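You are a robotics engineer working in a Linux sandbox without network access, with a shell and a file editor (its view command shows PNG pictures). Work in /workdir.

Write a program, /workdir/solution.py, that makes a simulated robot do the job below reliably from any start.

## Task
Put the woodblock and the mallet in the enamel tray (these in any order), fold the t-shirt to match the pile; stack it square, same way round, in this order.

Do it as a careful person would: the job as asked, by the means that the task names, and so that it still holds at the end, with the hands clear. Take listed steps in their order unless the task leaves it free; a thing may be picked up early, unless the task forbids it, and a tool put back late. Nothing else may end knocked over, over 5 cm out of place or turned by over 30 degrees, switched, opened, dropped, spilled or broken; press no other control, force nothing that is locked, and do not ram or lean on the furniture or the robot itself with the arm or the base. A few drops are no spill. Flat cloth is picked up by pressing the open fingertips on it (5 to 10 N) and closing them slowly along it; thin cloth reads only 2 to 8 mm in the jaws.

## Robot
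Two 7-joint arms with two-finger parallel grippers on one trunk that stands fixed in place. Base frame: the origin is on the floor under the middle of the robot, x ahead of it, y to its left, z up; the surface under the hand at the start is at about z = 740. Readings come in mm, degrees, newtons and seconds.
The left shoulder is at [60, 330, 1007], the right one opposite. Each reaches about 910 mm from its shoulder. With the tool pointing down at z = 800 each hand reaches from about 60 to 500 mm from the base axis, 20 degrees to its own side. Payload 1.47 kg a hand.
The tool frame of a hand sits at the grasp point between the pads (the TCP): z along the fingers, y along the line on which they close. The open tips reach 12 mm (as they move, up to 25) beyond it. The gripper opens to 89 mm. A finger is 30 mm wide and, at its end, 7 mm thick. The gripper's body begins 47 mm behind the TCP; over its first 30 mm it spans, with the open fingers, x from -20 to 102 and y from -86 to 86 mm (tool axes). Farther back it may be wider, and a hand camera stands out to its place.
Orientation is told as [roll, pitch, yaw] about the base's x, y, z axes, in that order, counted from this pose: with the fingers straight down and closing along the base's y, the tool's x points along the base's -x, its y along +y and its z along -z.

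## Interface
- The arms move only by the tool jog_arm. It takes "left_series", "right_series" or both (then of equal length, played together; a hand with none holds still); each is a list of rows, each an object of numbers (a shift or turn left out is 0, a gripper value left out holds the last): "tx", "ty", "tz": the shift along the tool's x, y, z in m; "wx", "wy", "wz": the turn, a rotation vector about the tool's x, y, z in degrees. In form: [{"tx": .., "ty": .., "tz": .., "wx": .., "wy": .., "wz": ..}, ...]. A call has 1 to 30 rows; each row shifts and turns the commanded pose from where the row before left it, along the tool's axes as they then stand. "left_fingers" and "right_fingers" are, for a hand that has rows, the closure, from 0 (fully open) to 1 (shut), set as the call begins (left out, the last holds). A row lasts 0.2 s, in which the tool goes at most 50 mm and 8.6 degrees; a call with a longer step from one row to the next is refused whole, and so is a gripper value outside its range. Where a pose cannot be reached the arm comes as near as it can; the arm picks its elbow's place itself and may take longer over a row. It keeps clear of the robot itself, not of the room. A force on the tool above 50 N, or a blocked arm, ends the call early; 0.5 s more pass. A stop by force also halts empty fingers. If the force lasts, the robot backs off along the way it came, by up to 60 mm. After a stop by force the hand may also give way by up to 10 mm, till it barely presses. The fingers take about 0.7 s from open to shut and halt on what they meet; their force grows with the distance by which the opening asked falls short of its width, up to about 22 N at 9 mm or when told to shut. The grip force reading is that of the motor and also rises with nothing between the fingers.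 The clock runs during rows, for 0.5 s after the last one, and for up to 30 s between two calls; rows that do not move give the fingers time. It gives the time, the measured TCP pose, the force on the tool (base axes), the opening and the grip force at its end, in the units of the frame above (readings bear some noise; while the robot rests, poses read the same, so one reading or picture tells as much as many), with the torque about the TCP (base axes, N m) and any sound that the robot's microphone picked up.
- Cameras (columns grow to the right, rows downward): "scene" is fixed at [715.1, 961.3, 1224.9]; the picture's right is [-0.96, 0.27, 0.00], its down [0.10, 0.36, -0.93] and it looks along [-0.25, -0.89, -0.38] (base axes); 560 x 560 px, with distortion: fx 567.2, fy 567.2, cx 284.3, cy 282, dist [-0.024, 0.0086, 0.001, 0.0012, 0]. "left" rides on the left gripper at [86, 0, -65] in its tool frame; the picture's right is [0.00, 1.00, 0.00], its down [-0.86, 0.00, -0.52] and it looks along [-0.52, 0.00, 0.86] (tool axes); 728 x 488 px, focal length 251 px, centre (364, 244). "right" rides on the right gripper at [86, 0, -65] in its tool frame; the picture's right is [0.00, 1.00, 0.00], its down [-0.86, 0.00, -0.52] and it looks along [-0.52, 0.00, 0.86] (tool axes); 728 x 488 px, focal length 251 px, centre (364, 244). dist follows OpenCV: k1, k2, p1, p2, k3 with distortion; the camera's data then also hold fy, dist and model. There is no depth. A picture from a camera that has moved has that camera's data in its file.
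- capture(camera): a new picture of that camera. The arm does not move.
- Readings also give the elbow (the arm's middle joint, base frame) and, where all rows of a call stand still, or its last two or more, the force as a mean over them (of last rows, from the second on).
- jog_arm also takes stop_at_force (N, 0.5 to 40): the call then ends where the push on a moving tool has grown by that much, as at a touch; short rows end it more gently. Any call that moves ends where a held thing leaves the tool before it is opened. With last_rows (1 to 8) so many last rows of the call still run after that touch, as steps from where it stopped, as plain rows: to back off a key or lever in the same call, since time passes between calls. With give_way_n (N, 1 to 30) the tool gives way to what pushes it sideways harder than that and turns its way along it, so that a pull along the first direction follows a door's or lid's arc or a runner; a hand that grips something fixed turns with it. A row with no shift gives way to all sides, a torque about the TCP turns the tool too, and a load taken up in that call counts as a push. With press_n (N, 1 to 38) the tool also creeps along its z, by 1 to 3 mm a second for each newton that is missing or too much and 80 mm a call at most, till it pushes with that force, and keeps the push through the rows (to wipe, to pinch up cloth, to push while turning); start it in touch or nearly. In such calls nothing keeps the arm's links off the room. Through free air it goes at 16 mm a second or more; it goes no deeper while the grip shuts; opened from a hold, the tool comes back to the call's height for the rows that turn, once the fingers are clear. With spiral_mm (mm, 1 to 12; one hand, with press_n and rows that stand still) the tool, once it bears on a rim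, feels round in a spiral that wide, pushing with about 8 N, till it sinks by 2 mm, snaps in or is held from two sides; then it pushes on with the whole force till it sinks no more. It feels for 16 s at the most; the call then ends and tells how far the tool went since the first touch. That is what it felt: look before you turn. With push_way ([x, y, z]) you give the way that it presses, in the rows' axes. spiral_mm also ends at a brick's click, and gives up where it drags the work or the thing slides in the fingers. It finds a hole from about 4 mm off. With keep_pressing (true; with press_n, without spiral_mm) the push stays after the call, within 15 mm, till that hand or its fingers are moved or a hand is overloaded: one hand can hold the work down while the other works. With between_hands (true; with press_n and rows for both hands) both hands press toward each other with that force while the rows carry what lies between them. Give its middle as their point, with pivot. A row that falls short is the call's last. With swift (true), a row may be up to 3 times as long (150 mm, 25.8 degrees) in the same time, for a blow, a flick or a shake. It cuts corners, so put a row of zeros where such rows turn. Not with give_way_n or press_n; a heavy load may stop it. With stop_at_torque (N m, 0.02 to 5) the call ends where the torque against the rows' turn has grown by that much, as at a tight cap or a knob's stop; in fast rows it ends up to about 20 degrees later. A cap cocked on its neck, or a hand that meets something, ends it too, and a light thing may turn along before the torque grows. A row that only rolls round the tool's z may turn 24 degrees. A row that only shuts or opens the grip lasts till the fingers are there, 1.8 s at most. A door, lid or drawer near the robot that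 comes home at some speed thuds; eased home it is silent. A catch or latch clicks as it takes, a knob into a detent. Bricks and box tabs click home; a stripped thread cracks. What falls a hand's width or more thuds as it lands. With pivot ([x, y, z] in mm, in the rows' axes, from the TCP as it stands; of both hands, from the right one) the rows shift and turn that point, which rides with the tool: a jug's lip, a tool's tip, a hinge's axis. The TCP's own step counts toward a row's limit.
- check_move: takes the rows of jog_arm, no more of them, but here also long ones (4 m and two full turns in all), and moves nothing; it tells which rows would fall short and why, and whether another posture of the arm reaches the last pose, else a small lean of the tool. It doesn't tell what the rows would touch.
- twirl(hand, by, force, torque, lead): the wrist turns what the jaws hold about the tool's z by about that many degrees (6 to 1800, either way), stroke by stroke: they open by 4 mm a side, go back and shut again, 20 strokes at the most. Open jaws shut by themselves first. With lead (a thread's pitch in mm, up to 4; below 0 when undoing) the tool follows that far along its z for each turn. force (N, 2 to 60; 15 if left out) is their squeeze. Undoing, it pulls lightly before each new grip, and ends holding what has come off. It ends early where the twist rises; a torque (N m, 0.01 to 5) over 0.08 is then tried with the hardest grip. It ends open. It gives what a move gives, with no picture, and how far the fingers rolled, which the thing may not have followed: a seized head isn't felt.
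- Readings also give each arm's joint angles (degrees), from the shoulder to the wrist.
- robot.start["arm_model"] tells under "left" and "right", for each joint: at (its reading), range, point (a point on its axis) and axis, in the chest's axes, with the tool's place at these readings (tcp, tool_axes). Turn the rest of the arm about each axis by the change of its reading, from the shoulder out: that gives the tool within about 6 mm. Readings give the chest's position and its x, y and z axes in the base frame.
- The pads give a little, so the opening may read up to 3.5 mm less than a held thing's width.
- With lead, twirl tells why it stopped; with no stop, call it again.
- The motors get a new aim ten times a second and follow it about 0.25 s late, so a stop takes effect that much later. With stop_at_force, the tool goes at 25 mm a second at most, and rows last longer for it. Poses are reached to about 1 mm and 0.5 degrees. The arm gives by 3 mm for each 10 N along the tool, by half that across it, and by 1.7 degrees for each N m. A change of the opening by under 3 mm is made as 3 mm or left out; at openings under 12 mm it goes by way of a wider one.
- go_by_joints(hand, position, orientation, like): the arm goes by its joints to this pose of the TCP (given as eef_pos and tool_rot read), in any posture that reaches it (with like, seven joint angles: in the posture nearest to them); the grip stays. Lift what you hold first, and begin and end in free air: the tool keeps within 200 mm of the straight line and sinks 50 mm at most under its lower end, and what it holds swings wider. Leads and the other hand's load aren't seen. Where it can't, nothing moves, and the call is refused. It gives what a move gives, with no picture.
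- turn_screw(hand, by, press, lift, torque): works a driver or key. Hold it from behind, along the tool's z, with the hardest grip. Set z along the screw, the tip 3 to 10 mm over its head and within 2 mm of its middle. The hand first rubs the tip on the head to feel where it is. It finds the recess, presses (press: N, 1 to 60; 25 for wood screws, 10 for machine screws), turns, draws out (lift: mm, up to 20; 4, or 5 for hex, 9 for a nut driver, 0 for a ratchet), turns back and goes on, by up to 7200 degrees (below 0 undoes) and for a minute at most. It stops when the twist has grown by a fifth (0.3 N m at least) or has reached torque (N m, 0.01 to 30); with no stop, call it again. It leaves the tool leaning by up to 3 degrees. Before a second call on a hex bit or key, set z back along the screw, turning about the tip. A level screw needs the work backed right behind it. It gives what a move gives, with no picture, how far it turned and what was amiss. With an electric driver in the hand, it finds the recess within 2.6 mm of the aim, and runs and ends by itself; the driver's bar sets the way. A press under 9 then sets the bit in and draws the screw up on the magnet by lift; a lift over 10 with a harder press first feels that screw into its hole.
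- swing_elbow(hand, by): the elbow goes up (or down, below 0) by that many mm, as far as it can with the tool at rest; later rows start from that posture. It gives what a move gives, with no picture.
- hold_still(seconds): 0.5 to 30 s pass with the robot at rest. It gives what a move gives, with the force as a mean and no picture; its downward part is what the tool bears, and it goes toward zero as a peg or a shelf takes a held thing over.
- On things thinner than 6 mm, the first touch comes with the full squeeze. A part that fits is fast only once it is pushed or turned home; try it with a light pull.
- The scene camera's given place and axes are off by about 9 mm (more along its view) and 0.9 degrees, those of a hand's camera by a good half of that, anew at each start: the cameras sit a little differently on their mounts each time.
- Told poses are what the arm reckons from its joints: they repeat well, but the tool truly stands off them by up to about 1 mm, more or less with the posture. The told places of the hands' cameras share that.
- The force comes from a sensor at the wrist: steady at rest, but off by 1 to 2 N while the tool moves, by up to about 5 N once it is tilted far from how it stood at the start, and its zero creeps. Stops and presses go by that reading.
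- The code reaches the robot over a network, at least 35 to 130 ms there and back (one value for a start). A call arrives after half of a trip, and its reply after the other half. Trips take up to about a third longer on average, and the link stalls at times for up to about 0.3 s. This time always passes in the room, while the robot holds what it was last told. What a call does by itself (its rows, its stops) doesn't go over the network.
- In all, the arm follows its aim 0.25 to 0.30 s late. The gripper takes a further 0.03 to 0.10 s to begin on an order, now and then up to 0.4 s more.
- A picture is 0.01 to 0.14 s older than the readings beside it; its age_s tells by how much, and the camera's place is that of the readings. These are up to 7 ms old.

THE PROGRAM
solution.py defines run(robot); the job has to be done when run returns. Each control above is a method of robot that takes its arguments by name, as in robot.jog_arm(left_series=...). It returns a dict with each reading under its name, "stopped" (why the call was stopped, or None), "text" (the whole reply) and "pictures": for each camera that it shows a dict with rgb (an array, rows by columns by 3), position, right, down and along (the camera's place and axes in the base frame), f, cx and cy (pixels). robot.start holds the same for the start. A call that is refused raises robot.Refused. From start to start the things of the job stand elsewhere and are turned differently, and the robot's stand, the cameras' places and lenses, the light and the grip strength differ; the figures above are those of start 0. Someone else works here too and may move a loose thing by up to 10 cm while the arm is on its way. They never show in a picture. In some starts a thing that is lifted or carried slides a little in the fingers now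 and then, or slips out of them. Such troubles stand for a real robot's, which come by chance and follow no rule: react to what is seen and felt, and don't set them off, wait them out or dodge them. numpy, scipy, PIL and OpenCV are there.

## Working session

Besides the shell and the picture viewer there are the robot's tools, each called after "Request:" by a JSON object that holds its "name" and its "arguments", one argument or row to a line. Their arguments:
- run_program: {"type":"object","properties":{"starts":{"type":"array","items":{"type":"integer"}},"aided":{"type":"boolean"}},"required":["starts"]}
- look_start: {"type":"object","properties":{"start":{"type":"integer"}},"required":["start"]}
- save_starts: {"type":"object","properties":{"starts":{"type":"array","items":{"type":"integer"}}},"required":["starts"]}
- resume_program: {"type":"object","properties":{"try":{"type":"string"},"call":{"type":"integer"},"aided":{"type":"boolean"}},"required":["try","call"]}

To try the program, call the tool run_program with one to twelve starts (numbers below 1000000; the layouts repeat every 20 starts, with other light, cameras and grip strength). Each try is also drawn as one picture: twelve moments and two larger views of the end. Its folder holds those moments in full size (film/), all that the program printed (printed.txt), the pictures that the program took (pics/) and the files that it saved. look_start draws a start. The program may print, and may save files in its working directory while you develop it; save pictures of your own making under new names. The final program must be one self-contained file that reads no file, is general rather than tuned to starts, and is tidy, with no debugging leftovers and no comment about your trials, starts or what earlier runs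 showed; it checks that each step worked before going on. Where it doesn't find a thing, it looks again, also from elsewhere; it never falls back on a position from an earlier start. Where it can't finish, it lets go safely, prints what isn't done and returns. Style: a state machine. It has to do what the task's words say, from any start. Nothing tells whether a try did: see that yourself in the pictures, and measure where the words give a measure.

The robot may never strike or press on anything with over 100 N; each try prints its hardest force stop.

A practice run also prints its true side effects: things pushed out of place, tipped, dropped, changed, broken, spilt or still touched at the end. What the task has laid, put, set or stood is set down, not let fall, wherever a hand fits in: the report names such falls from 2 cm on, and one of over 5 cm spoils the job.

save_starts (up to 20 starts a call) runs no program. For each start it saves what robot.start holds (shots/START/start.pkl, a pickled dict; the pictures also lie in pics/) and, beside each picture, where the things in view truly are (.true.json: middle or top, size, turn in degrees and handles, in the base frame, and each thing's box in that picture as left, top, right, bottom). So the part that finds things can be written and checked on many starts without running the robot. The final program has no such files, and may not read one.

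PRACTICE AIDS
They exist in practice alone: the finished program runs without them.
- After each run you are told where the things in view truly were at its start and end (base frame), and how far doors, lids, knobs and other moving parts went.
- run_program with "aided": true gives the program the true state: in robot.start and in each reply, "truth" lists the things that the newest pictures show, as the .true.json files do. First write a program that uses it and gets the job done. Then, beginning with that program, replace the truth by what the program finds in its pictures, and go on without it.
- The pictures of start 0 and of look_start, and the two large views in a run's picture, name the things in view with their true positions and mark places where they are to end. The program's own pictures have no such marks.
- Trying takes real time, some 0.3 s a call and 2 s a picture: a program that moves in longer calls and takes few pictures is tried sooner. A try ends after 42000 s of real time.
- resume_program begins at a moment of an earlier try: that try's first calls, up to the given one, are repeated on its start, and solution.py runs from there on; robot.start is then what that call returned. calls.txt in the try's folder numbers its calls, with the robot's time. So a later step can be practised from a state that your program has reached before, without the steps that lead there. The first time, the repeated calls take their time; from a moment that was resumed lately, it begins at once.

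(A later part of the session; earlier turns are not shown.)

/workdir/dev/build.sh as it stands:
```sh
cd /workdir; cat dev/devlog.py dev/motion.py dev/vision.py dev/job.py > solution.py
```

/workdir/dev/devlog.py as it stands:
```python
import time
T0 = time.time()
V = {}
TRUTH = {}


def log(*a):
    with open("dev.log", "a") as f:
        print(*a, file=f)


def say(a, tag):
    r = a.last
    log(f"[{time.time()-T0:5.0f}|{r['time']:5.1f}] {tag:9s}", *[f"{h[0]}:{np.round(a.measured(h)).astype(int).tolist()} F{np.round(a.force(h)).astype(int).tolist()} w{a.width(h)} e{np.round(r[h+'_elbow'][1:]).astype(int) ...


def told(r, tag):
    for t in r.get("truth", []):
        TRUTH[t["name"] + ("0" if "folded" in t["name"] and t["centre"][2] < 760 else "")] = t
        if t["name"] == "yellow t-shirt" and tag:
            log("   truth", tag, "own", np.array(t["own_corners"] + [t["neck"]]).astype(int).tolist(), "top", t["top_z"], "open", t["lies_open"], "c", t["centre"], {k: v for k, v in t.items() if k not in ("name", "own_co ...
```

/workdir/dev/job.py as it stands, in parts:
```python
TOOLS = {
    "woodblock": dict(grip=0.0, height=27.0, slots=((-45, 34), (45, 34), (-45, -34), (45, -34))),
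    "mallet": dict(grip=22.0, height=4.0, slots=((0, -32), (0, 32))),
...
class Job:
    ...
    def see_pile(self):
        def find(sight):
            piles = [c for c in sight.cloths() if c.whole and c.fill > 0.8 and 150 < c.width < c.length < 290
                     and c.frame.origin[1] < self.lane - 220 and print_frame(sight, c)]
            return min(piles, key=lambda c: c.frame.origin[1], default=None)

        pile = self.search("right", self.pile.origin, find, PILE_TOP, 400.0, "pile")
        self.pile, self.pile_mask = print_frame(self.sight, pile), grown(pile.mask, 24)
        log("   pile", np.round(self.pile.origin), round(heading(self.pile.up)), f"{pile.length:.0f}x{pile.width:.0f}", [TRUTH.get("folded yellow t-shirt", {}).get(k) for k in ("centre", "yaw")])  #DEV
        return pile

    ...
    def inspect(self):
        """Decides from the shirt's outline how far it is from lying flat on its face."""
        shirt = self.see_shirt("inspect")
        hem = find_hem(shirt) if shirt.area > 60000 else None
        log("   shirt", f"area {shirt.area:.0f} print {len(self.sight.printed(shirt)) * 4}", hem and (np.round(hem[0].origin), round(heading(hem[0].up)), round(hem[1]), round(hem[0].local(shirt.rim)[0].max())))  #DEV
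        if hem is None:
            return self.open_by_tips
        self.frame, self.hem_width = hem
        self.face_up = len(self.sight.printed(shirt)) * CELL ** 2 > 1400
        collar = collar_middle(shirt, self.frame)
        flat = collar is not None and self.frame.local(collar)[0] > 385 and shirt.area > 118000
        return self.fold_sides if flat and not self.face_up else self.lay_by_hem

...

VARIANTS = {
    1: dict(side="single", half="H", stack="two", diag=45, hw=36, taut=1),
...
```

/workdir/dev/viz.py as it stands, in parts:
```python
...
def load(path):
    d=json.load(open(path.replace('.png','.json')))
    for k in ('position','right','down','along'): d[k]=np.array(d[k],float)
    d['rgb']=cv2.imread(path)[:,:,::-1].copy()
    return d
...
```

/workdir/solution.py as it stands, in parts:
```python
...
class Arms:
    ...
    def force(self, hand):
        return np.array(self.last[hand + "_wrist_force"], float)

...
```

```bash
cd /workdir; sed -n 268,292p dev/job.py; cat dev/mock.py; cat dev/lab.py; cat dev/viz.py; ls runs/004_start0 runs/004_start0/pics | head -80
```

```text
    def lay_by_hem(self):
        """Lifts the shirt by its hem corners and lays it down on its face."""
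        frame, x, y = self.frame, self.edge, self.lane
        side = np.sign(frame.left[1])
        angle = heading(side * frame.left)
        diagonal = V.get("diag", 0) * side
        half = self.hem_width / 2 - (12 if diagonal else 15)
        yaws = {"left": 90 + diagonal, "right": -90 - diagonal} if side < 0 else {"left": 270 + diagonal, "right": -270 - diagonal}
        yaws = {"left": 90 + V.get("diag", 0), "right": -90 - V.get("diag", 0)} if side < 0 or not diagonal else {"left": 225, "right": -225}
        self.pinch({h: pose(frame.at(12, side * SIDE[h] * half), TABLE, yaws[h] + angle - 90) for h in HANDS}, V.get("hw", 45))
        away = (side < 0) != self.face_up
        start = (x + (60 if away else 380), y)
        turned = {h: yaws[h] + angle - 90 for h in HANDS}
        self.carry(chain(self.pair(frame.at(140, 0), half, 960, turned, angle), self.pair(frame.at(200, 0), half, 1180, turned, angle),
                         self.pair(start, half, 1235, yaws)), "lift2")
        if V.get("taut"):
            half = self.stretch(lambda half: self.pair(start, half, 1235, yaws), half, half + 26, 1.4) - 2
        way = ((-30, 1205), (15, 1140), (395, 785), (435, 757)) if away else ((525, 1200), (480, 1140), (100, 785), (60, 757))
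        self.carry(chain(*(self.pair((x + u, y), half, z, yaws) for u, z in way)), "lay2")
        self.release(HANDS, np.array([1.0 if away else -1.0, 0]), sweep=V.get("sweep", 30))
        self.last_seen = np.array([x + 240, y])
        return self.inspect

    def own_hand(self, side):
        return "left" if side * self.frame.left[1] > 0 else "right"
import pickle, json, numpy as np, sys
from scipy.spatial.transform import Rotation as Rot
D=np.diag([-1.,1,-1])
class Mock:
    class Refused(Exception): pass
    def __init__(s,n,truth_fn=None,pic_fn=None):
        s.start=pickle.load(open(f'/workdir/shots/{n}/start.pkl','rb'))
        T={}
        for c in ('scene','right','left'):
            for t in json.load(open(f'/workdir/shots/{n}/pics/000_{c}.true.json'))['things']: T[t['name']]=t
        s.T=T; s.start['truth']=list(T.values())
        s.p={h:np.array(s.start[h+'_eef_pos']) for h in ('left','right')}
        s.R={h:Rot.from_euler('xyz',s.start[h+'_tool_rot'],degrees=True).as_matrix()@D for h in s.p}
        s.w={h:88.8 for h in s.p}; s.t=0; s.truth_fn=truth_fn; s.pic_fn=pic_fn; s.n=0
    def reply(s):
        r=dict(s.start); r['time']=s.t; r['stopped']=None
        for h in s.p:
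            r[h+'_eef_pos']=s.p[h].tolist(); r[h+'_tool_rot']=Rot.from_matrix(s.R[h]@D).as_euler('xyz',degrees=True).tolist(); r[h+'_grip_width']=round(s.w[h],1)
        return r
    def jog_arm(s,**k):
        ns=set()
        for h in s.p:
            rows=k.get(h+'_series')
            if rows is None:
                assert h+'_fingers' not in k; continue
            ns.add(len(rows)); assert 1<=len(rows)<=30
            m=3 if k.get('swift') else 1
            for r in rows:
                t=np.array([r.get(a,0) for a in ('tx','ty','tz')])*1000; w=np.array([r.get(a,0) for a in ('wx','wy','wz')])
                assert np.linalg.norm(t)<=50*m and np.linalg.norm(w)<=8.6*m,(t,w)
                s.p[h]=s.p[h]+s.R[h]@t; s.R[h]=s.R[h]@Rot.from_rotvec(w,degrees=True).as_matrix()
            if h+'_fingers' in k: s.w[h]=max(4,89*(1-k[h+'_fingers']))
        assert len(ns)==1
        s.t+=0.2*ns.pop()+0.6
        return s.reply()
    def hold_still(s,seconds): s.t+=seconds; return s.reply()
    def capture(s,camera):
        s.n+=1
        if s.truth_fn: s.truth_fn(s)
        return {'truth':list(s.T.values()),'pictures':{camera:s.start['pictures'][camera]}}
import sys,glob,json,time,numpy as np,cv2
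sys.path.insert(0,'/workdir/dev')
from viz import *
exec(open('/workdir/dev/motion.py').read()); exec(open('/workdir/dev/vision.py').read())
def truth(n):
    T={}
    for c in ('scene','right','left'):
        for t in json.load(open(f'/workdir/shots/{n%20}/pics/000_{c}.true.json'))['things']:
            k=t['name']
            if 'folded' in k: k='pile' if t['centre'][2]>760 else 'pile0'
            T[k]=t
    return T
def px(p): return (int(round((GRID[0,0,1]-p[1])/CELL)),int(round((GRID[0,0,0]-p[0])/CELL)))
def flat(c,z=744): return np.ascontiguousarray(ortho(c,100,1000,-760,860,2,z))
import json, numpy as np, cv2
def load(path):
    d=json.load(open(path.replace('.png','.json')))
    for k in ('position','right','down','along'): d[k]=np.array(d[k],float)
    d['rgb']=cv2.imread(path)[:,:,::-1].copy()
    return d
def proj(c,P):
    P=np.atleast_2d(np.asarray(P,float))-c['position']
    z=P@c['along']
    return np.stack([c['cx']+c['f']*(P@c['right'])/z,c['cy']+c['f']*(P@c['down'])/z],-1)
def ortho(c,x0,x1,y0,y1,s=1.0,z=741):
    # picture with +x up, +y to the left
    xs=np.arange(x1,x0,-s); ys=np.arange(y1,y0,-s)
    X,Y=np.meshgrid(xs,ys,indexing='ij')
    uv=proj(c,np.stack([X.ravel(),Y.ravel(),np.full(X.size,z)],-1)).reshape(*X.shape,2).astype(np.float32)
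    return cv2.remap(c['rgb'],uv[...,0],uv[...,1],cv2.INTER_CUBIC)
def sheet(ims,cols,out,scale=1.0,labels=None):
    ims=[cv2.resize(i,None,fx=scale,fy=scale,interpolation=cv2.INTER_AREA) if scale!=1 else i.copy() for i in ims]
    h=max(i.shape[0] for i in ims); w=max(i.shape[1] for i in ims)
    rows=(len(ims)+cols-1)//cols
    M=np.zeros((h*rows,w*cols,3),np.uint8)
    for k,i in enumerate(ims):
        i=np.ascontiguousarray(i)
        if labels: cv2.putText(i,str(labels[k]),(3,14),0,0.45,(0,255,255),1)
        M[(k//cols)*h:(k//cols)*h+i.shape[0],(k%cols)*w:(k%cols)*w+i.shape[1]]=i
    cv2.imwrite(out,M[:,:,::-1])
runs/004_start0:
calls.txt
film
film.png
pics
printed.txt
solution.py

runs/004_start0/pics:
000_left.json
000_left.png
000_right.json
000_right.png
000_scene.json
000_scene.png
002_left.json
002_left.png
003_right.json
003_right.png
005_left.json
005_left.png
014_left.json
014_left.png
016_left.json
016_left.png
025_left.json
025_left.png
027_left.json
027_left.png
028_right.json
028_right.png
031_left.json
031_left.png
032_right.json
032_right.png
034_left.json
034_left.png
035_right.json
035_right.png
043_left.json
043_left.png
044_right.json
044_right.png
049_left.json
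049_left.png
050_right.json
050_right.png
051_scene.json
051_scene.png
057_scene.json
057_scene.png
063_left.json
063_left.png
064_right.json
064_right.png
065_scene.json
065_scene.png
```

```bash
cd /workdir; cat > dev/mock2.py <<'EOF'
"""Scripted flat-world mock, only to catch Python errors and gross sign errors."""
import pickle, json, numpy as np, sys, cv2, os, time
from scipy.spatial.transform import Rotation as Rot
D=np.diag([-1.,1,-1])
def R2(a): a=np.radians(a); return np.array([[np.cos(a),-np.sin(a)],[np.sin(a),np.cos(a)]])
def rect(c,a,l,w): return np.array([[l,w],[l,-w],[-l,-w],[-l,w]])/2@R2(a).T+np.array(c[:2])
TAB=np.array([170,165,160.])
def col(r,b,l=1.0): return TAB*np.exp([r,0,b])*l
YEL=col(.27,-.75); PUR=col(.4,.2,.7)
FLAT=np.array([(0,157),(260,157),(250,215),(330,235),(385,150),(405,70),(425,57),(410,0)],float); FLAT=np.vstack([FLAT,FLAT[-2::-1]*(1,-1)])
STRIP=np.array([(0,92),(395,92),(405,70),(425,57),(410,0)],float); STRIP=np.vstack([STRIP,STRIP[-2::-1]*(1,-1)])
class Mock:
    class Refused(Exception): pass
    def __init__(s,n):
        s.start=pickle.load(open(f'/workdir/shots/{n}/start.pkl','rb'))
        T={}
        for c in ('scene','right','left'):
            for t in json.load(open(f'/workdir/shots/{n}/pics/000_{c}.true.json'))['things']:
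                if 'folded' in t['name'] and t['centre'][2]<760: continue
                T[t['name']]=t
        s.T=T; s.start['truth']=list(T.values())
        s.p={h:np.array(s.start[h+'_eef_pos']) for h in ('left','right')}
        s.R={h:Rot.from_euler('xyz',s.start[h+'_tool_rot'],degrees=True).as_matrix()@D for h in s.p}
        s.w={h:88.8 for h in s.p}; s.t=0; s.n=0; s.calls=0
        heap=np.array(T['yellow t-shirt']['centre'][:2]); s.edge=200+50*round((heap[0]-440)/50)
        s.tools={k:[np.array(T[k]['centre'][:2],float),T[k].get('yaw',0)] for k in ('woodblock','mallet')}
        s.shirt=[(rect(heap,10,160,300),YEL)]; s.held=None; s.err=np.array([4.,-3.])
        s.trace=[]
    def reply(s):
        r=dict(s.start); r['time']=s.t; r['stopped']=None; r['text']=''
        for h in s.p:
            r[h+'_eef_pos']=s.p[h].tolist(); r[h+'_tool_rot']=Rot.from_matrix(s.R[h]@D).as_euler('xyz',degrees=True).tolist(); r[h+'_grip_width']=round(s.w[h],1)
            tip=s.p[h]+(25 if s.w[h]<70 else 12)*s.R[h][:,2]
            r[h+'_wrist_force']=[0,0,max(0,(744-tip[2])*1.2)]
        return r
    def jog_arm(s,**k):
        ns=set(); s.calls+=1
        for h in s.p:
            rows=k.get(h+'_series')
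            if rows is None:
                assert h+'_fingers' not in k; continue
            ns.add(len(rows)); assert 1<=len(rows)<=30
            if h+'_fingers' in k:
                w=max(4,89*(1-k[h+'_fingers']))
                if h=='left':
                    if w<10 and s.p[h][2]<800 and not s.held:
                        for name,(c,a) in s.tools.items():
                            if np.linalg.norm(c-s.p[h][:2])<35:
                                yaw=np.degrees(np.arctan2(*s.R[h][1::-1,0])); s.held=(name,R2(-yaw)@(c-s.p[h][:2]),a-yaw)
                    if w>30: s.held=None
                    if s.held: w=19
                s.w[h]=w
            for r in rows:
                t=np.array([r.get(a,0) for a in ('tx','ty','tz')])*1000; w=np.array([r.get(a,0) for a in ('wx','wy','wz')])
                assert np.linalg.norm(t)<=50 and np.linalg.norm(w)<=8.6,(t,w)
                s.p[h]=s.p[h]+s.R[h]@t; s.R[h]=s.R[h]@Rot.from_rotvec(w,degrees=True).as_matrix()
                s.trace.append((s.calls,h,s.p[h].copy(),s.R[h].copy()))
            if h=='left' and s.held:
                yaw=np.degrees(np.arctan2(*s.R[h][1::-1,0])); s.tools[s.held[0]]=[s.p[h][:2]+R2(yaw)@s.held[1],s.held[2]+yaw]
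        assert len(ns)==1
        s.t+=0.2*ns.pop()+0.6
        return s.reply()
    def hold_still(s,seconds): s.t+=seconds; return s.reply()
    def swing_elbow(s,hand,by): return s.reply()
    def capture(s,camera):
        s.n+=1
        if camera=='scene': return {'truth':list(s.T.values()),'pictures':{camera:s.start['pictures'][camera]}}
        R=s.R[camera]; c=dict(position=s.p[camera]+R@(86,0,-65),right=R@(0,1,0),down=R@(-.857,0,-.515),along=R@(-.515,0,.857),f=251.,cx=364.,cy=244.)
        eye=c['position']+s.err[0]*c['right']+s.err[1]*c['down']
        im=np.zeros((488,728,3),np.uint8); im[:]=col(.26,-.23,.6)
        def poly(P,z,colour):
            Q=[];
            for a,b in zip(P,np.roll(P,-1,0)): Q+=[a+(b-a)*t for t in np.linspace(0,1,8,endpoint=False)]
            P=np.c_[Q,np.full(len(Q),z)]-eye; d=np.maximum(P@c['along'],20)
            cv2.fillPoly(im,[np.round(16*np.c_[364+251*(P@c['right'])/d,244+251*(P@c['down'])/d]).astype(np.int32)],tuple(map(float,np.clip(colour,0,255))),cv2.LINE_AA,4)
        poly(rect((s.edge+330,50),0,660,1500),740,TAB)
        t=s.T['tray']; tc=t.get('centre',t.get('top')); ta=t.get('yaw',0)+(90 if t['size'][0]<t['size'][1] else 0)
        poly(rect(tc,ta,240,150),765,TAB*1.45); poly(rect(tc,ta,226,136),765,TAB*1.1)
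        for P,k in s.shirt: poly(P,744,k)
        (b,a)=s.tools['woodblock']; poly(rect(b,a,80,54),760,col(.32,-.13))
        (b,a)=s.tools['mallet']; poly(rect(b,a,154,20),760,col(.41,-.5)); poly(rect(b+R2(a)@(52,0),a,50,50),760,col(.41,-.5))
        p=s.T['folded yellow t-shirt']; pa=(p['yaw']+45)%90-45
        poly(rect(p['centre'],pa,216,184),780,YEL); poly(rect(np.array(p['centre'][:2])+R2(pa)@(-50,0),pa,70,40),780,PUR)
        c['rgb']=im; s.lastim=im
        return {'truth':list(s.T.values()),'pictures':{camera:c}}
def test(n,override=None):
    G={}; exec(open('/workdir/solution.py').read(),G); G['log']=lambda *a: print(*a) if VERB or not str(a[0]).startswith('[') else None
    m=Mock(n); J=G['Job']; A=n not in (4,5,8,10,15,18)
    if override: G['VARIANTS'][n].update(override)
    def put(P,o,a): return P@R2(a).T+o
    def after(name,fn):
        old=getattr(J,name)
        def new(self,*a,**k):
            r=old(self,*a,**k); fn(self); return r
        new.__name__=name; setattr(J,name,new)
    def s1(j): m.shirt=[(put(FLAT,(m.edge+450,j.lane),183),YEL)]+([(rect((m.edge+200,j.lane),0,90,40),PUR)] if A else [])
    def s2(j): m.fr=((m.edge+50,j.lane),2) if A else ((m.edge+450,j.lane),181); m.shirt=[(put(FLAT,*m.fr),YEL)]
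    def s3(j): m.shirt=[(put(STRIP,*m.fr),YEL)]
    after('open_by_tips',s1); after('lay_by_hem',s2); after('fold_sides',s3)
    if not A:
        def s1b(j): m.shirt=[(put(FLAT*(0.85,1),(m.edge+450,j.lane),183),YEL)]
        after('open_by_tips',s1b)
    old=J.see_packet
    def sp(self,way,tag):
        m.shirt=[(rect(self.last_seen,np.degrees(np.arctan2(way[1],way[0])),220,184),YEL)]; return old(self,way,tag)
    J.see_packet=sp
    t=time.time(); G['run'](m); print('robot time',round(m.t),'calls',m.calls,'pics',m.n,'cpu',round(time.time()-t)); return m
VERB=False
if __name__=='__main__':
    os.chdir('/tmp'); VERB='-v' in sys.argv
    for n in sys.argv[1:]:
        if n!='-v': test(int(n))
EOF
python3 - <<'EOF'
import re
s=open('/workdir/dev/job.py').read()
s=s.replace('''        yaws = {"left": 90 + diagonal, "right": -90 - diagonal} if side < 0 else {"left": 270 + diagonal, "right": -270 - diagonal}
''','')
open('/workdir/dev/job.py','w').write(s)
EOF
sh dev/build.sh; cat shots/0/pics/000_scene.true.json | head -c 2500; python3 dev/mock2.py 0
```

```text
{"time_s": 0.0, "things": [{"name": "woodblock", "centre": [381.0, 151.0, 765.0], "size": [54.0, 80.0, 50.0], "yaw": -57.0, "tilt": 0, "foot_top_z": [740.0, 790.0], "box": [322, 315, 374, 359]}, {"name": "tray", "top": [502.0, 377.0, 744.0], "size": [144.0, 234.0], "yaw": -100.0}, {"name": "mallet", "centre": [620.0, 209.0, 760.0], "size": [50.0, 154.0, 40.0], "yaw": -90.0, "tilt": 0, "foot_top_z": [740.0, 780.0], "box": [167, 358, 267, 395]}, {"name": "yellow t-shirt", "centre": [538.0, -93.0, 771.0], "corners": [[438.0, -47.0, 742.0], [608.0, -188.0, 747.0], [639.0, -142.0, 744.0], [487.0, 26.0, 750.0]], "top_z": 849.0, "own_corners": [[615.0, -86.0, 741.0], [543.0, -96.0, 741.0], [487.0, 8.0, 741.0], [592.0, -168.0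, 741.0]], "lies_open": 0.21, "neck": [453.0, -69.0, 745.0], "box": [183, 247, 286, 321]}, {"name": "enamel tray", "centre": [502.0, 377.0, 752.0], "size": [150.0, 240.0, 25.0], "yaw": -100.0, "tilt": 0, "foot_top_z": [740.0, 765.0], "box": [236, 385, 428, 476]}, {"name": "folded yellow t-shirt", "centre": [540.0, -437.0, 771.0], "size": [189.0, 229.0, 21.0], "yaw": -81.0, "tilt": 0, "foot_top_z": [761.0, 782.0], "box": [162, 221, 256, 254]}, {"name": "folded yellow t-shirt", "centre": [552.0, -426.0, 750.0], "size": [189.0, 229.0, 21.0], "yaw": -83.0, "tilt": 0, "foot_top_z": [738.0, 762.0], "box": [161, 240, 255, 262]}]}layout 0 {'side': 'single', 'half': 'H', 'stack': 'collar', 'hw': 32, 'taut': 1, 'twist': 1}
== survey
   elbow right [58.8, -488.1, 1259.0] [58.8, -488.1, 1259.0] 1.6 
   elbow right [58.8, -488.1, 1259.0] [58.8, -488.1, 1259.0] 7.199999999999999 
   error {'left': [-4.0, -4.0, 0.0], 'right': [-4.0, -4.0, 0.0]} edge 302.0 heap [539. -94.]
== clear_tools
   elbow right [58.8, -488.1, 1259.0] [58.8, -488.1, 1259.0] 9.799999999999999 
   tray [502. 377.] -10 {'name': 'tray', 'top': [502.0, 377.0, 744.0], 'size': [144.0, 234.0], 'yaw': -100.0} {'woodblock': ([383.0, 152.0], np.False_), 'mallet': ([620.0, 209.0], np.False_)}
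== <lambda>
   elbow right [58.8, -488.1, 1259.0] [58.8, -488.1, 1259.0] 11.399999999999999 
   tool woodblock [382. 151.] 124 [[381.0, 151.0, 765.0], -57.0]
== clear_tools
   elbow right [58.8, -488.1, 1259.0] [58.8, -488.1, 1259.0] 30.0 
   tray [502. 377.] -10 {'name': 'tray', 'top': [502.0, 377.0, 744.0], 'size': [144.0, 234.0], 'yaw': -100.0} {'woodblock': ([464.0, 417.0], np.True_), 'mallet': ([620.0, 209.0], np.False_)}
== <lambda>
   elbow right [58.8, -488.1, 1259.0] [58.8, -488.1, 1259.0] 31.6 
   tool mallet [620. 209.] -90 [[620.0, 209.0, 760.0], -90.0]
== clear_tools
   elbow right [58.8, -488.1, 1259.0] [58.8, -488.1, 1259.0] 51.4 
   tray [502. 377.] -10 {'name': 'tray', 'top': [502.0, 377.0, 744.0], 'size': [144.0, 234.0], 'yaw': -100.0} {'woodblock': ([464.0, 417.0], np.True_), 'mallet': ([498.0, 345.0], np.True_)}
   elbow right [58.8, -488.1, 1259.0] [58.8, -488.1, 1259.0] 53.0 
   truth pile own [[615, -86, 741], [543, -96, 741], [487, 8, 741], [592, -168, 741], [453, -69, 745]] top 849.0 open 0.21 c [538.0, -93.0, 771.0] {'corners': [[438.0, -47.0, 742.0], [608.0, -188.0, 747.0], [639.0, -142.0, 744.0], [487.0, 26.0, 750.0]]}
   pile [ 541. -437.] 9 221x188 [[540.0, -437.0, 771.0], -81.0]
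   lane 21 -65 21
== inspect
   elbow right [58.8, -488.1, 1259.0] [58.8, -488.1, 1259.0] 55.6 
   truth inspect own [[615, -86, 741], [543, -96, 741], [487, 8, 741], [592, -168, 741], [453, -69, 745]] top 849.0 open 0.21 c [538.0, -93.0, 771.0] {'corners': [[438.0, -47.0, 742.0], [608.0, -188.0, 747.0], [639.0, -142.0, 744.0], [487.0, 26.0, 750.0]]}
   shirt area 48520 print 0 None
== open_by_tips
   tips [[590.0, 68.0], [488.0, -254.0]] [[577.0, 48.0], [501.0, -234.0]]
   elbow right [58.8, -488.1, 1259.0] [58.8, -488.1, 1259.0] 61.2 
== inspect
   elbow right [58.8, -488.1, 1259.0] [58.8, -488.1, 1259.0] 83.19999999999997 
   truth inspect own [[615, -86, 741], [543, -96, 741], [487, 8, 741], [592, -168, 741], [453, -69, 745]] top 849.0 open 0.21 c [538.0, -93.0, 771.0] {'corners': [[438.0, -47.0, 742.0], [608.0, -188.0, 747.0], [639.0, -142.0, 744.0], [487.0, 26.0, 750.0]]}
   shirt area 142148 print 4196 (array([749.,  21.]), -177, 310, 422)
== lay_by_hem
   elbow right [58.8, -488.1, 1259.0] [58.8, -488.1, 1259.0] 86.79999999999997 
== inspect
   elbow right [58.8, -488.1, 1259.0] [58.8, -488.1, 1259.0] 105.19999999999996 
   truth inspect own [[615, -86, 741], [543, -96, 741], [487, 8, 741], [592, -168, 741], [453, -69, 745]] top 849.0 open 0.21 c [538.0, -93.0, 771.0] {'corners': [[438.0, -47.0, 742.0], [608.0, -188.0, 747.0], [639.0, -142.0, 744.0], [487.0, 26.0, 750.0]]}
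   shirt area 142208 print 0 (array([352.,  20.]), 2, 312, 422)
== fold_sides
   elbow right [58.8, -488.1, 1259.0] [58.8, -488.1, 1259.0] 107.79999999999995 
   elbow right [58.8, -488.1, 1259.0] [58.8, -488.1, 1259.0] 117.99999999999996 
   truth sleeve own [[615, -86, 741], [543, -96, 741], [487, 8, 741], [592, -168, 741], [453, -69, 745]] top 849.0 open 0.21 c [538.0, -93.0, 771.0] {'corners': [[438.0, -47.0, 742.0], [608.0, -188.0, 747.0], [639.0, -142.0, 744.0], [487.0, 26.0, 750.0]]}
   frame [353.  20.] 2.4 L 421 collar [774.  38.] edges [[158, -158], [158, -158], [158, -158], [156, -158], [156, -158], [218, -221], [230, -233], [196, -194]]
   elbow right [58.8, -488.1, 1259.0] [58.8, -488.1, 1259.0] 121.39999999999996 
   elbow right [58.8, -488.1, 1259.0] [58.8, -488.1, 1259.0] 132.59999999999997 
   truth sleeve own [[615, -86, 741], [543, -96, 741], [487, 8, 741], [592, -168, 741], [453, -69, 745]] top 849.0 open 0.21 c [538.0, -93.0, 771.0] {'corners': [[438.0, -47.0, 742.0], [608.0, -188.0, 747.0], [639.0, -142.0, 744.0], [487.0, 26.0, 750.0]]}
   frame [352.  20.] 1.9 L 423 collar [775.  34.] edges [[158, -158], [159, -158], [159, -157], [157, -157], [158, -156], [220, -218], [233, -229], [195, -197]]
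   elbow right [58.8, -488.1, 1259.0] [58.8, -488.1, 1259.0] 135.19999999999996 
   elbow right [58.8, -488.1, 1259.0] [58.8, -488.1, 1259.0] 144.39999999999998 
   truth corner own [[615, -86, 741], [543, -96, 741], [487, 8, 741], [592, -168, 741], [453, -69, 745]] top 849.0 open 0.21 c [538.0, -93.0, 771.0] {'corners': [[438.0, -47.0, 742.0], [608.0, -188.0, 747.0], [639.0, -142.0, 744.0], [487.0, 26.0, 750.0]]}
   frame [353.  20.] 2.4 L 421 collar [774.  38.] edges [[158, -158], [158, -158], [158, -158], [156, -158], [156, -158], [218, -221], [230, -233], [196, -198]]
   elbow right [58.8, -488.1, 1259.0] [58.8, -488.1, 1259.0] 147.79999999999998 
   elbow right [58.8, -488.1, 1259.0] [58.8, -488.1, 1259.0] 157.6 
   truth corner own [[615, -86, 741], [543, -96, 741], [487, 8, 741], [592, -168, 741], [453, -69, 745]] top 849.0 open 0.21 c [538.0, -93.0, 771.0] {'corners': [[438.0, -47.0, 742.0], [608.0, -188.0, 747.0], [639.0, -142.0, 744.0], [487.0, 26.0, 750.0]]}
   frame [353.  20.] 2.4 L 421 collar [774.  38.] edges [[158, -158], [158, -158], [158, -158], [156, -158], [156, -158], [218, -221], [230, -233], [196, -194]]
== fold_half
   elbow right [58.8, -488.1, 1259.0] [58.8, -488.1, 1259.0] 161.2 
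   elbow right [58.8, -488.1, 1259.0] [58.8, -488.1, 1259.0] 162.79999999999998 
   elbow right [58.8, -488.1, 1259.0] [58.8, -488.1, 1259.0] 176.6 
   truth half own [[615, -86, 741], [543, -96, 741], [487, 8, 741], [592, -168, 741], [453, -69, 745]] top 849.0 open 0.21 c [538.0, -93.0, 771.0] {'corners': [[438.0, -47.0, 742.0], [608.0, -188.0, 747.0], [639.0, -142.0, 744.0], [487.0, 26.0, 750.0]]}
   packet [669.  34.] 2 218x183 fill 0.98
== stack
   elbow right [58.8, -488.1, 1259.0] [58.8, -488.1, 1259.0] 180.2 
   truth pile own [[615, -86, 741], [543, -96, 741], [487, 8, 741], [592, -168, 741], [453, -69, 745]] top 849.0 open 0.21 c [538.0, -93.0, 771.0] {'corners': [[438.0, -47.0, 742.0], [608.0, -188.0, 747.0], [639.0, -142.0, 744.0], [487.0, 26.0, 750.0]]}
   pile [ 541. -437.] 9 221x188 [[540.0, -437.0, 771.0], -81.0]
   elbow right [58.8, -488.1, 1259.0] [58.8, -488.1, 1259.0] 183.79999999999998 
   elbow right [58.8, -488.1, 1259.0] [58.8, -488.1, 1259.0] 198.20000000000002 
   truth twist own [[615, -86, 741], [543, -96, 741], [487, 8, 741], [592, -168, 741], [453, -69, 745]] top 849.0 open 0.21 c [538.0, -93.0, 771.0] {'corners': [[438.0, -47.0, 742.0], [608.0, -188.0, 747.0], [639.0, -142.0, 744.0], [487.0, 26.0, 750.0]]}
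   packet [603.  33.] -171 219x183 fill 0.97
   elbow right [58.8, -488.1, 1259.0] [58.8, -488.1, 1259.0] 201.8 
   elbow right [58.8, -488.1, 1259.0] [58.8, -488.1, 1259.0] 218.40000000000003 
   truth end own [[615, -86, 741], [543, -96, 741], [487, 8, 741], [592, -168, 741], [453, -69, 745]] top 849.0 open 0.21 c [538.0, -93.0, 771.0] {'corners': [[438.0, -47.0, 742.0], [608.0, -188.0, 747.0], [639.0, -142.0, 744.0], [487.0, 26.0, 750.0]]}
   elbow right [58.8, -488.1, 1259.0] [58.8, -488.1, 1259.0] 221.00000000000003 
robot time 221 calls 96 pics 41 cpu 10
```

```bash
cd /workdir; (python3 dev/mock2.py 1 3 4 5 6 7 > /tmp/m1.txt 2>&1 &  python3 dev/mock2.py 8 9 10 11 12 > /tmp/m2.txt 2>&1; wait); cat /tmp/m1.txt /tmp/m2.txt | grep -v -e elbow -e truth -e "frame \[" -e "^==" -e tray -e tool | cut -c1-170
```

```text
layout 1 {'side': 'single', 'half': 'H', 'stack': 'two', 'diag': 45, 'hw': 36, 'taut': 1}
   error {'left': [-4.0, -4.0, 0.0], 'right': [-4.0, -4.0, 0.0]} edge 252.0 heap [489.   7.]
   pile [ 440. -394.] -7 220x188 [[439.0, -394.0, 771.0], -97.0]
   lane 91 -25 91
   shirt area 48568 print 0 None
   tips [[540.0, 168.0], [440.0, -154.0]] [[527.0, 148.0], [452.0, -134.0]]
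   shirt area 142184 print 4196 (array([699.,  92.]), -177, 312, 422)
   shirt area 142184 print 0 (array([302.,  90.]), 2, 312, 422)
   packet [619. 104.] 2 218x183 fill 0.98
   pile [ 440. -394.] -7 221x188 [[439.0, -394.0, 771.0], -97.0]
   packet [553. 104.] 173 219x183 fill 0.97
robot time 225 calls 101 pics 41 cpu 12
layout 3 {'side': 'taut', 'half': 'C', 'stack': 'two', 'taut': 1}
   error {'left': [-4.0, -4.0, 0.0], 'right': [-4.0, -4.0, 0.0]} edge 252.0 heap [489.  58.]
   pile [ 464. -288.] 10 220x188 [[463.0, -288.0, 771.0], -80.0]
   lane 100 85 189
   shirt area 48572 print 0 None
   tips [[540.0, 218.0], [440.0, -104.0]] [[527.0, 198.0], [452.0, -84.0]]
   shirt area 142152 print 4364 (array([699., 101.]), -177, 310, 422)
   shirt area 142208 print 0 (array([302.,  99.]), 2, 310, 422)
   taut 219 237 {'left': [1.0, 304.0, 206.0], 'right': [-1.0, 301.0, 208.0]}
   packet [393. 103.] -178 218x183 fill 0.98
   pile [ 464. -288.] 10 220x188 [[463.0, -288.0, 771.0], -80.0]
   packet [423. 103.] 10 219x183 fill 0.98
robot time 222 calls 102 pics 40 cpu 12
layout 4 {'side': 'single', 'half': 'H', 'stack': 'two', 'taut': 1}
   error {'left': [-4.0, -4.0, 0.0], 'right': [-4.0, -4.0, 0.0]} edge 302.0 heap [543. -68.]
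   pile [ 490. -463.] -4 221x188 [[489.0, -463.0, 771.0], -94.0]
   lane -27 -99 -27
   shirt area 48580 print 0 None
   tips [[594.0, 94.0], [492.0, -228.0]] [[581.0, 74.0], [505.0, -208.0]]
   shirt area 120896 print 0 (array([749., -27.]), -177, 310, 358)
   shirt area 142052 print 0 (array([750., -26.]), -179, 311, 423)
   packet [436. -36.] -178 219x183 fill 0.98
   pile [ 490. -463.] -4 220x187 [[489.0, -463.0, 771.0], -94.0]
robot time 207 calls 94 pics 38 cpu 11
layout 5 {'side': 'taut', 'half': 'H', 'stack': 'fold', 'diag': 45, 'hw': 36, 'taut': 1}
   error {'left': [-4.0, -3.0, 0.0], 'right': [-4.0, -3.0, 0.0]} edge 202.0 heap [442.  34.]
   pile [ 364. -358.] 3 220x188 [[364.0, -358.0, 771.0], -87.0]
   lane 100 5 109
   shirt area 48508 print 0 None
   tips [[492.0, 194.0], [392.0, -128.0]] [[479.0, 174.0], [405.0, -108.0]]
   shirt area 120992 print 0 (array([649., 101.]), -177, 310, 360)
   shirt area 142104 print 0 (array([648., 101.]), -179, 309, 423)
   taut 219 237 {'left': [-1.0, 301.0, 208.0], 'right': [1.0, 303.0, 206.0]}
   packet [333.  93.] -179 218x183 fill 0.98
   pile [ 364. -358.] 3 221x188 [[364.0, -358.0, 771.0], -87.0]
robot time 198 calls 88 pics 37 cpu 11
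layout 6 {'side': 'both', 'half': 'H', 'stack': 'fold', 'diag': 45, 'hw': 36}
   error {'left': [-4.0, -3.0, 0.0], 'right': [-4.0, -3.0, 0.0]} edge 202.0 heap [438.  58.]
   pile [ 400. -361.] -1 220x188 [[400.0, -361.0, 771.0], -91.0]
   lane 100 -3 159
   shirt area 48644 print 0 None
   tips [[490.0, 218.0], [388.0, -104.0]] [[476.0, 198.0], [401.0, -84.0]]
   shirt area 142180 print 4308 (array([649., 101.]), -177, 310, 424)
   shirt area 142024 print 0 (array([252.,  99.]), 2, 310, 422)
   packet [567. 112.] 2 218x183 fill 0.98
   pile [ 400. -361.] -1 219x188 [[400.0, -361.0, 771.0], -91.0]
robot time 188 calls 74 pics 32 cpu 11
layout 7 {'side': 'single', 'half': 'C', 'stack': 'fold', 'hw': 32, 'taut': 1, 'sweep': 12}
   error {'left': [-4.0, -3.0, 0.0], 'right': [-4.0, -3.0, 0.0]} edge 202.0 heap [438.   7.]
   pile [ 456. -321.] 1 220x188 [[456.0, -321.0, 771.0], -89.0]
   lane 100 37 102
   shirt area 48628 print 0 None
   tips [[490.0, 168.0], [388.0, -154.0]] [[476.0, 148.0], [401.0, -134.0]]
   shirt area 142180 print 4308 (array([649., 101.]), -177, 310, 424)
   shirt area 142024 print 0 (array([252.,  99.]), 2, 310, 422)
   packet [342. 103.] -178 219x183 fill 0.98
   pile [ 456. -321.] 1 220x188 [[456.0, -321.0, 771.0], -89.0]
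robot time 199 calls 88 pics 38 cpu 11
layout 8 {'side': 'single', 'half': 'C', 'stack': 'two', 'diag': 45, 'hw': 36}
   error {'left': [-4.0, -3.0, 0.0], 'right': [-4.0, -3.0, 0.0]} edge 202.0 heap [442. -67.]
   pile [ 393. -419.] 6 220x188 [[393.0, -419.0, 771.0], -84.0]
   lane -4 -51 -4
   shirt area 48508 print 0 None
   tips [[492.0, 94.0], [392.0, -228.0]] [[479.0, 74.0], [405.0, -208.0]]
   shirt area 120996 print 0 (array([648.,  -4.]), -177, 311, 360)
   shirt area 142152 print 0 (array([647.,  -4.]), -179, 310, 423)
   packet [557.  -6.] 1 218x183 fill 0.98
   pile [ 393. -419.] 6 220x188 [[393.0, -419.0, 771.0], -84.0]
robot time 205 calls 91 pics 38 cpu 11
layout 9 {'side': 'taut', 'half': 'H', 'stack': 'two', 'diag': 45, 'hw': 36, 'taut': 1}
   error {'left': [-4.0, -4.0, 0.0], 'right': [-4.0, -3.0, 0.0]} edge 300.0 heap [539. -43.]
   pile [ 469. -435.] 1 220x188 [[469.0, -435.0, 771.0], -89.0]
   lane 53 -77 53
   shirt area 48544 print 0 None
   tips [[590.0, 118.0], [486.0, -204.0]] [[576.0, 98.0], [500.0, -184.0]]
   shirt area 142208 print 4196 (array([749.,  54.]), -177, 312, 422)
   shirt area 142260 print 0 (array([353.,  53.]), 2, 311, 424)
   taut 219 237 {'left': [1.0, 302.0, 207.0], 'right': [-1.0, 303.0, 208.0]}
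   packet [668.  66.] 2 217x183 fill 0.98
   pile [ 469. -435.] 1 220x188 [[469.0, -435.0, 771.0], -89.0]
   packet [601.  66.] -179 218x183 fill 0.98
robot time 218 calls 101 pics 40 cpu 11
layout 10 {'side': 'taut', 'half': 'C', 'stack': 'fold', 'hw': 32, 'taut': 1, 'sweep': 12}
   error {'left': [-4.0, -4.0, 0.0], 'right': [-4.0, -4.0, 0.0]} edge 252.0 heap [493.  84.]
   pile [ 439. -318.] 21 220x188 [[438.0, -318.0, 771.0], -69.0]
   lane 100 71 163
   shirt area 48584 print 0 None
   tips [[392.0, 218.0], [594.0, -52.0]] [[410.0, 203.0], [576.0, -37.0]]
   shirt area 120896 print 0 (array([699., 101.]), -177, 310, 358)
   shirt area 142048 print 0 (array([700., 101.]), -179, 309, 423)
   taut 219 237 {'left': [-1.0, 301.0, 209.0], 'right': [1.0, 304.0, 206.0]}
   packet [611.  99.] 1 218x183 fill 0.98
   pile [ 439. -318.] 21 220x188 [[438.0, -318.0, 771.0], -69.0]
robot time 197 calls 88 pics 37 cpu 12
layout 11 {'side': 'both', 'half': 'C', 'stack': 'two', 'diag': 45, 'hw': 36, 'taut': 1, 'sweep': 12}
   error {'left': [-4.0, -3.0, 0.0], 'right': [-4.0, -3.0, 0.0]} edge 202.0 heap [438.  58.]
   pile [ 397. -268.] -2 220x188 [[397.0, -268.0, 771.0], -92.0]
   lane 100 93 140
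   shirt area 48656 print 0 None
   tips [[490.0, 218.0], [388.0, -104.0]] [[476.0, 198.0], [401.0, -84.0]]
   shirt area 142160 print 4308 (array([649., 101.]), -177, 310, 424)
   shirt area 142024 print 0 (array([252.,  99.]), 2, 310, 422)
   packet [342. 103.] -178 219x183 fill 0.98
   pile [ 397. -268.] -2 220x188 [[397.0, -268.0, 771.0], -92.0]
   packet [372. 103.] -2 219x183 fill 0.98
robot time 205 calls 89 pics 35 cpu 11
layout 12 {'side': 'hemfirst', 'half': 'C', 'stack': 'collar', 'hw': 32}
   error {'left': [-4.0, -4.0, 0.0], 'right': [-4.0, -4.0, 0.0]} edge 252.0 heap [489.  58.]
   pile [ 431. -260.] 5 220x188 [[430.0, -260.0, 771.0], -85.0]
   lane 105 105 191
   shirt area 48572 print 0 None
   tips [[540.0, 218.0], [440.0, -104.0]] [[527.0, 198.0], [452.0, -84.0]]
   shirt area 142160 print 4200 (array([699., 106.]), -177, 312, 422)
   shirt area 142180 print 0 (array([302., 104.]), 2, 312, 422)
   packet [394. 108.] -178 219x183 fill 0.98
   pile [ 431. -260.] 5 220x188 [[430.0, -260.0, 771.0], -85.0]
robot time 202 calls 87 pics 38 cpu 11
```

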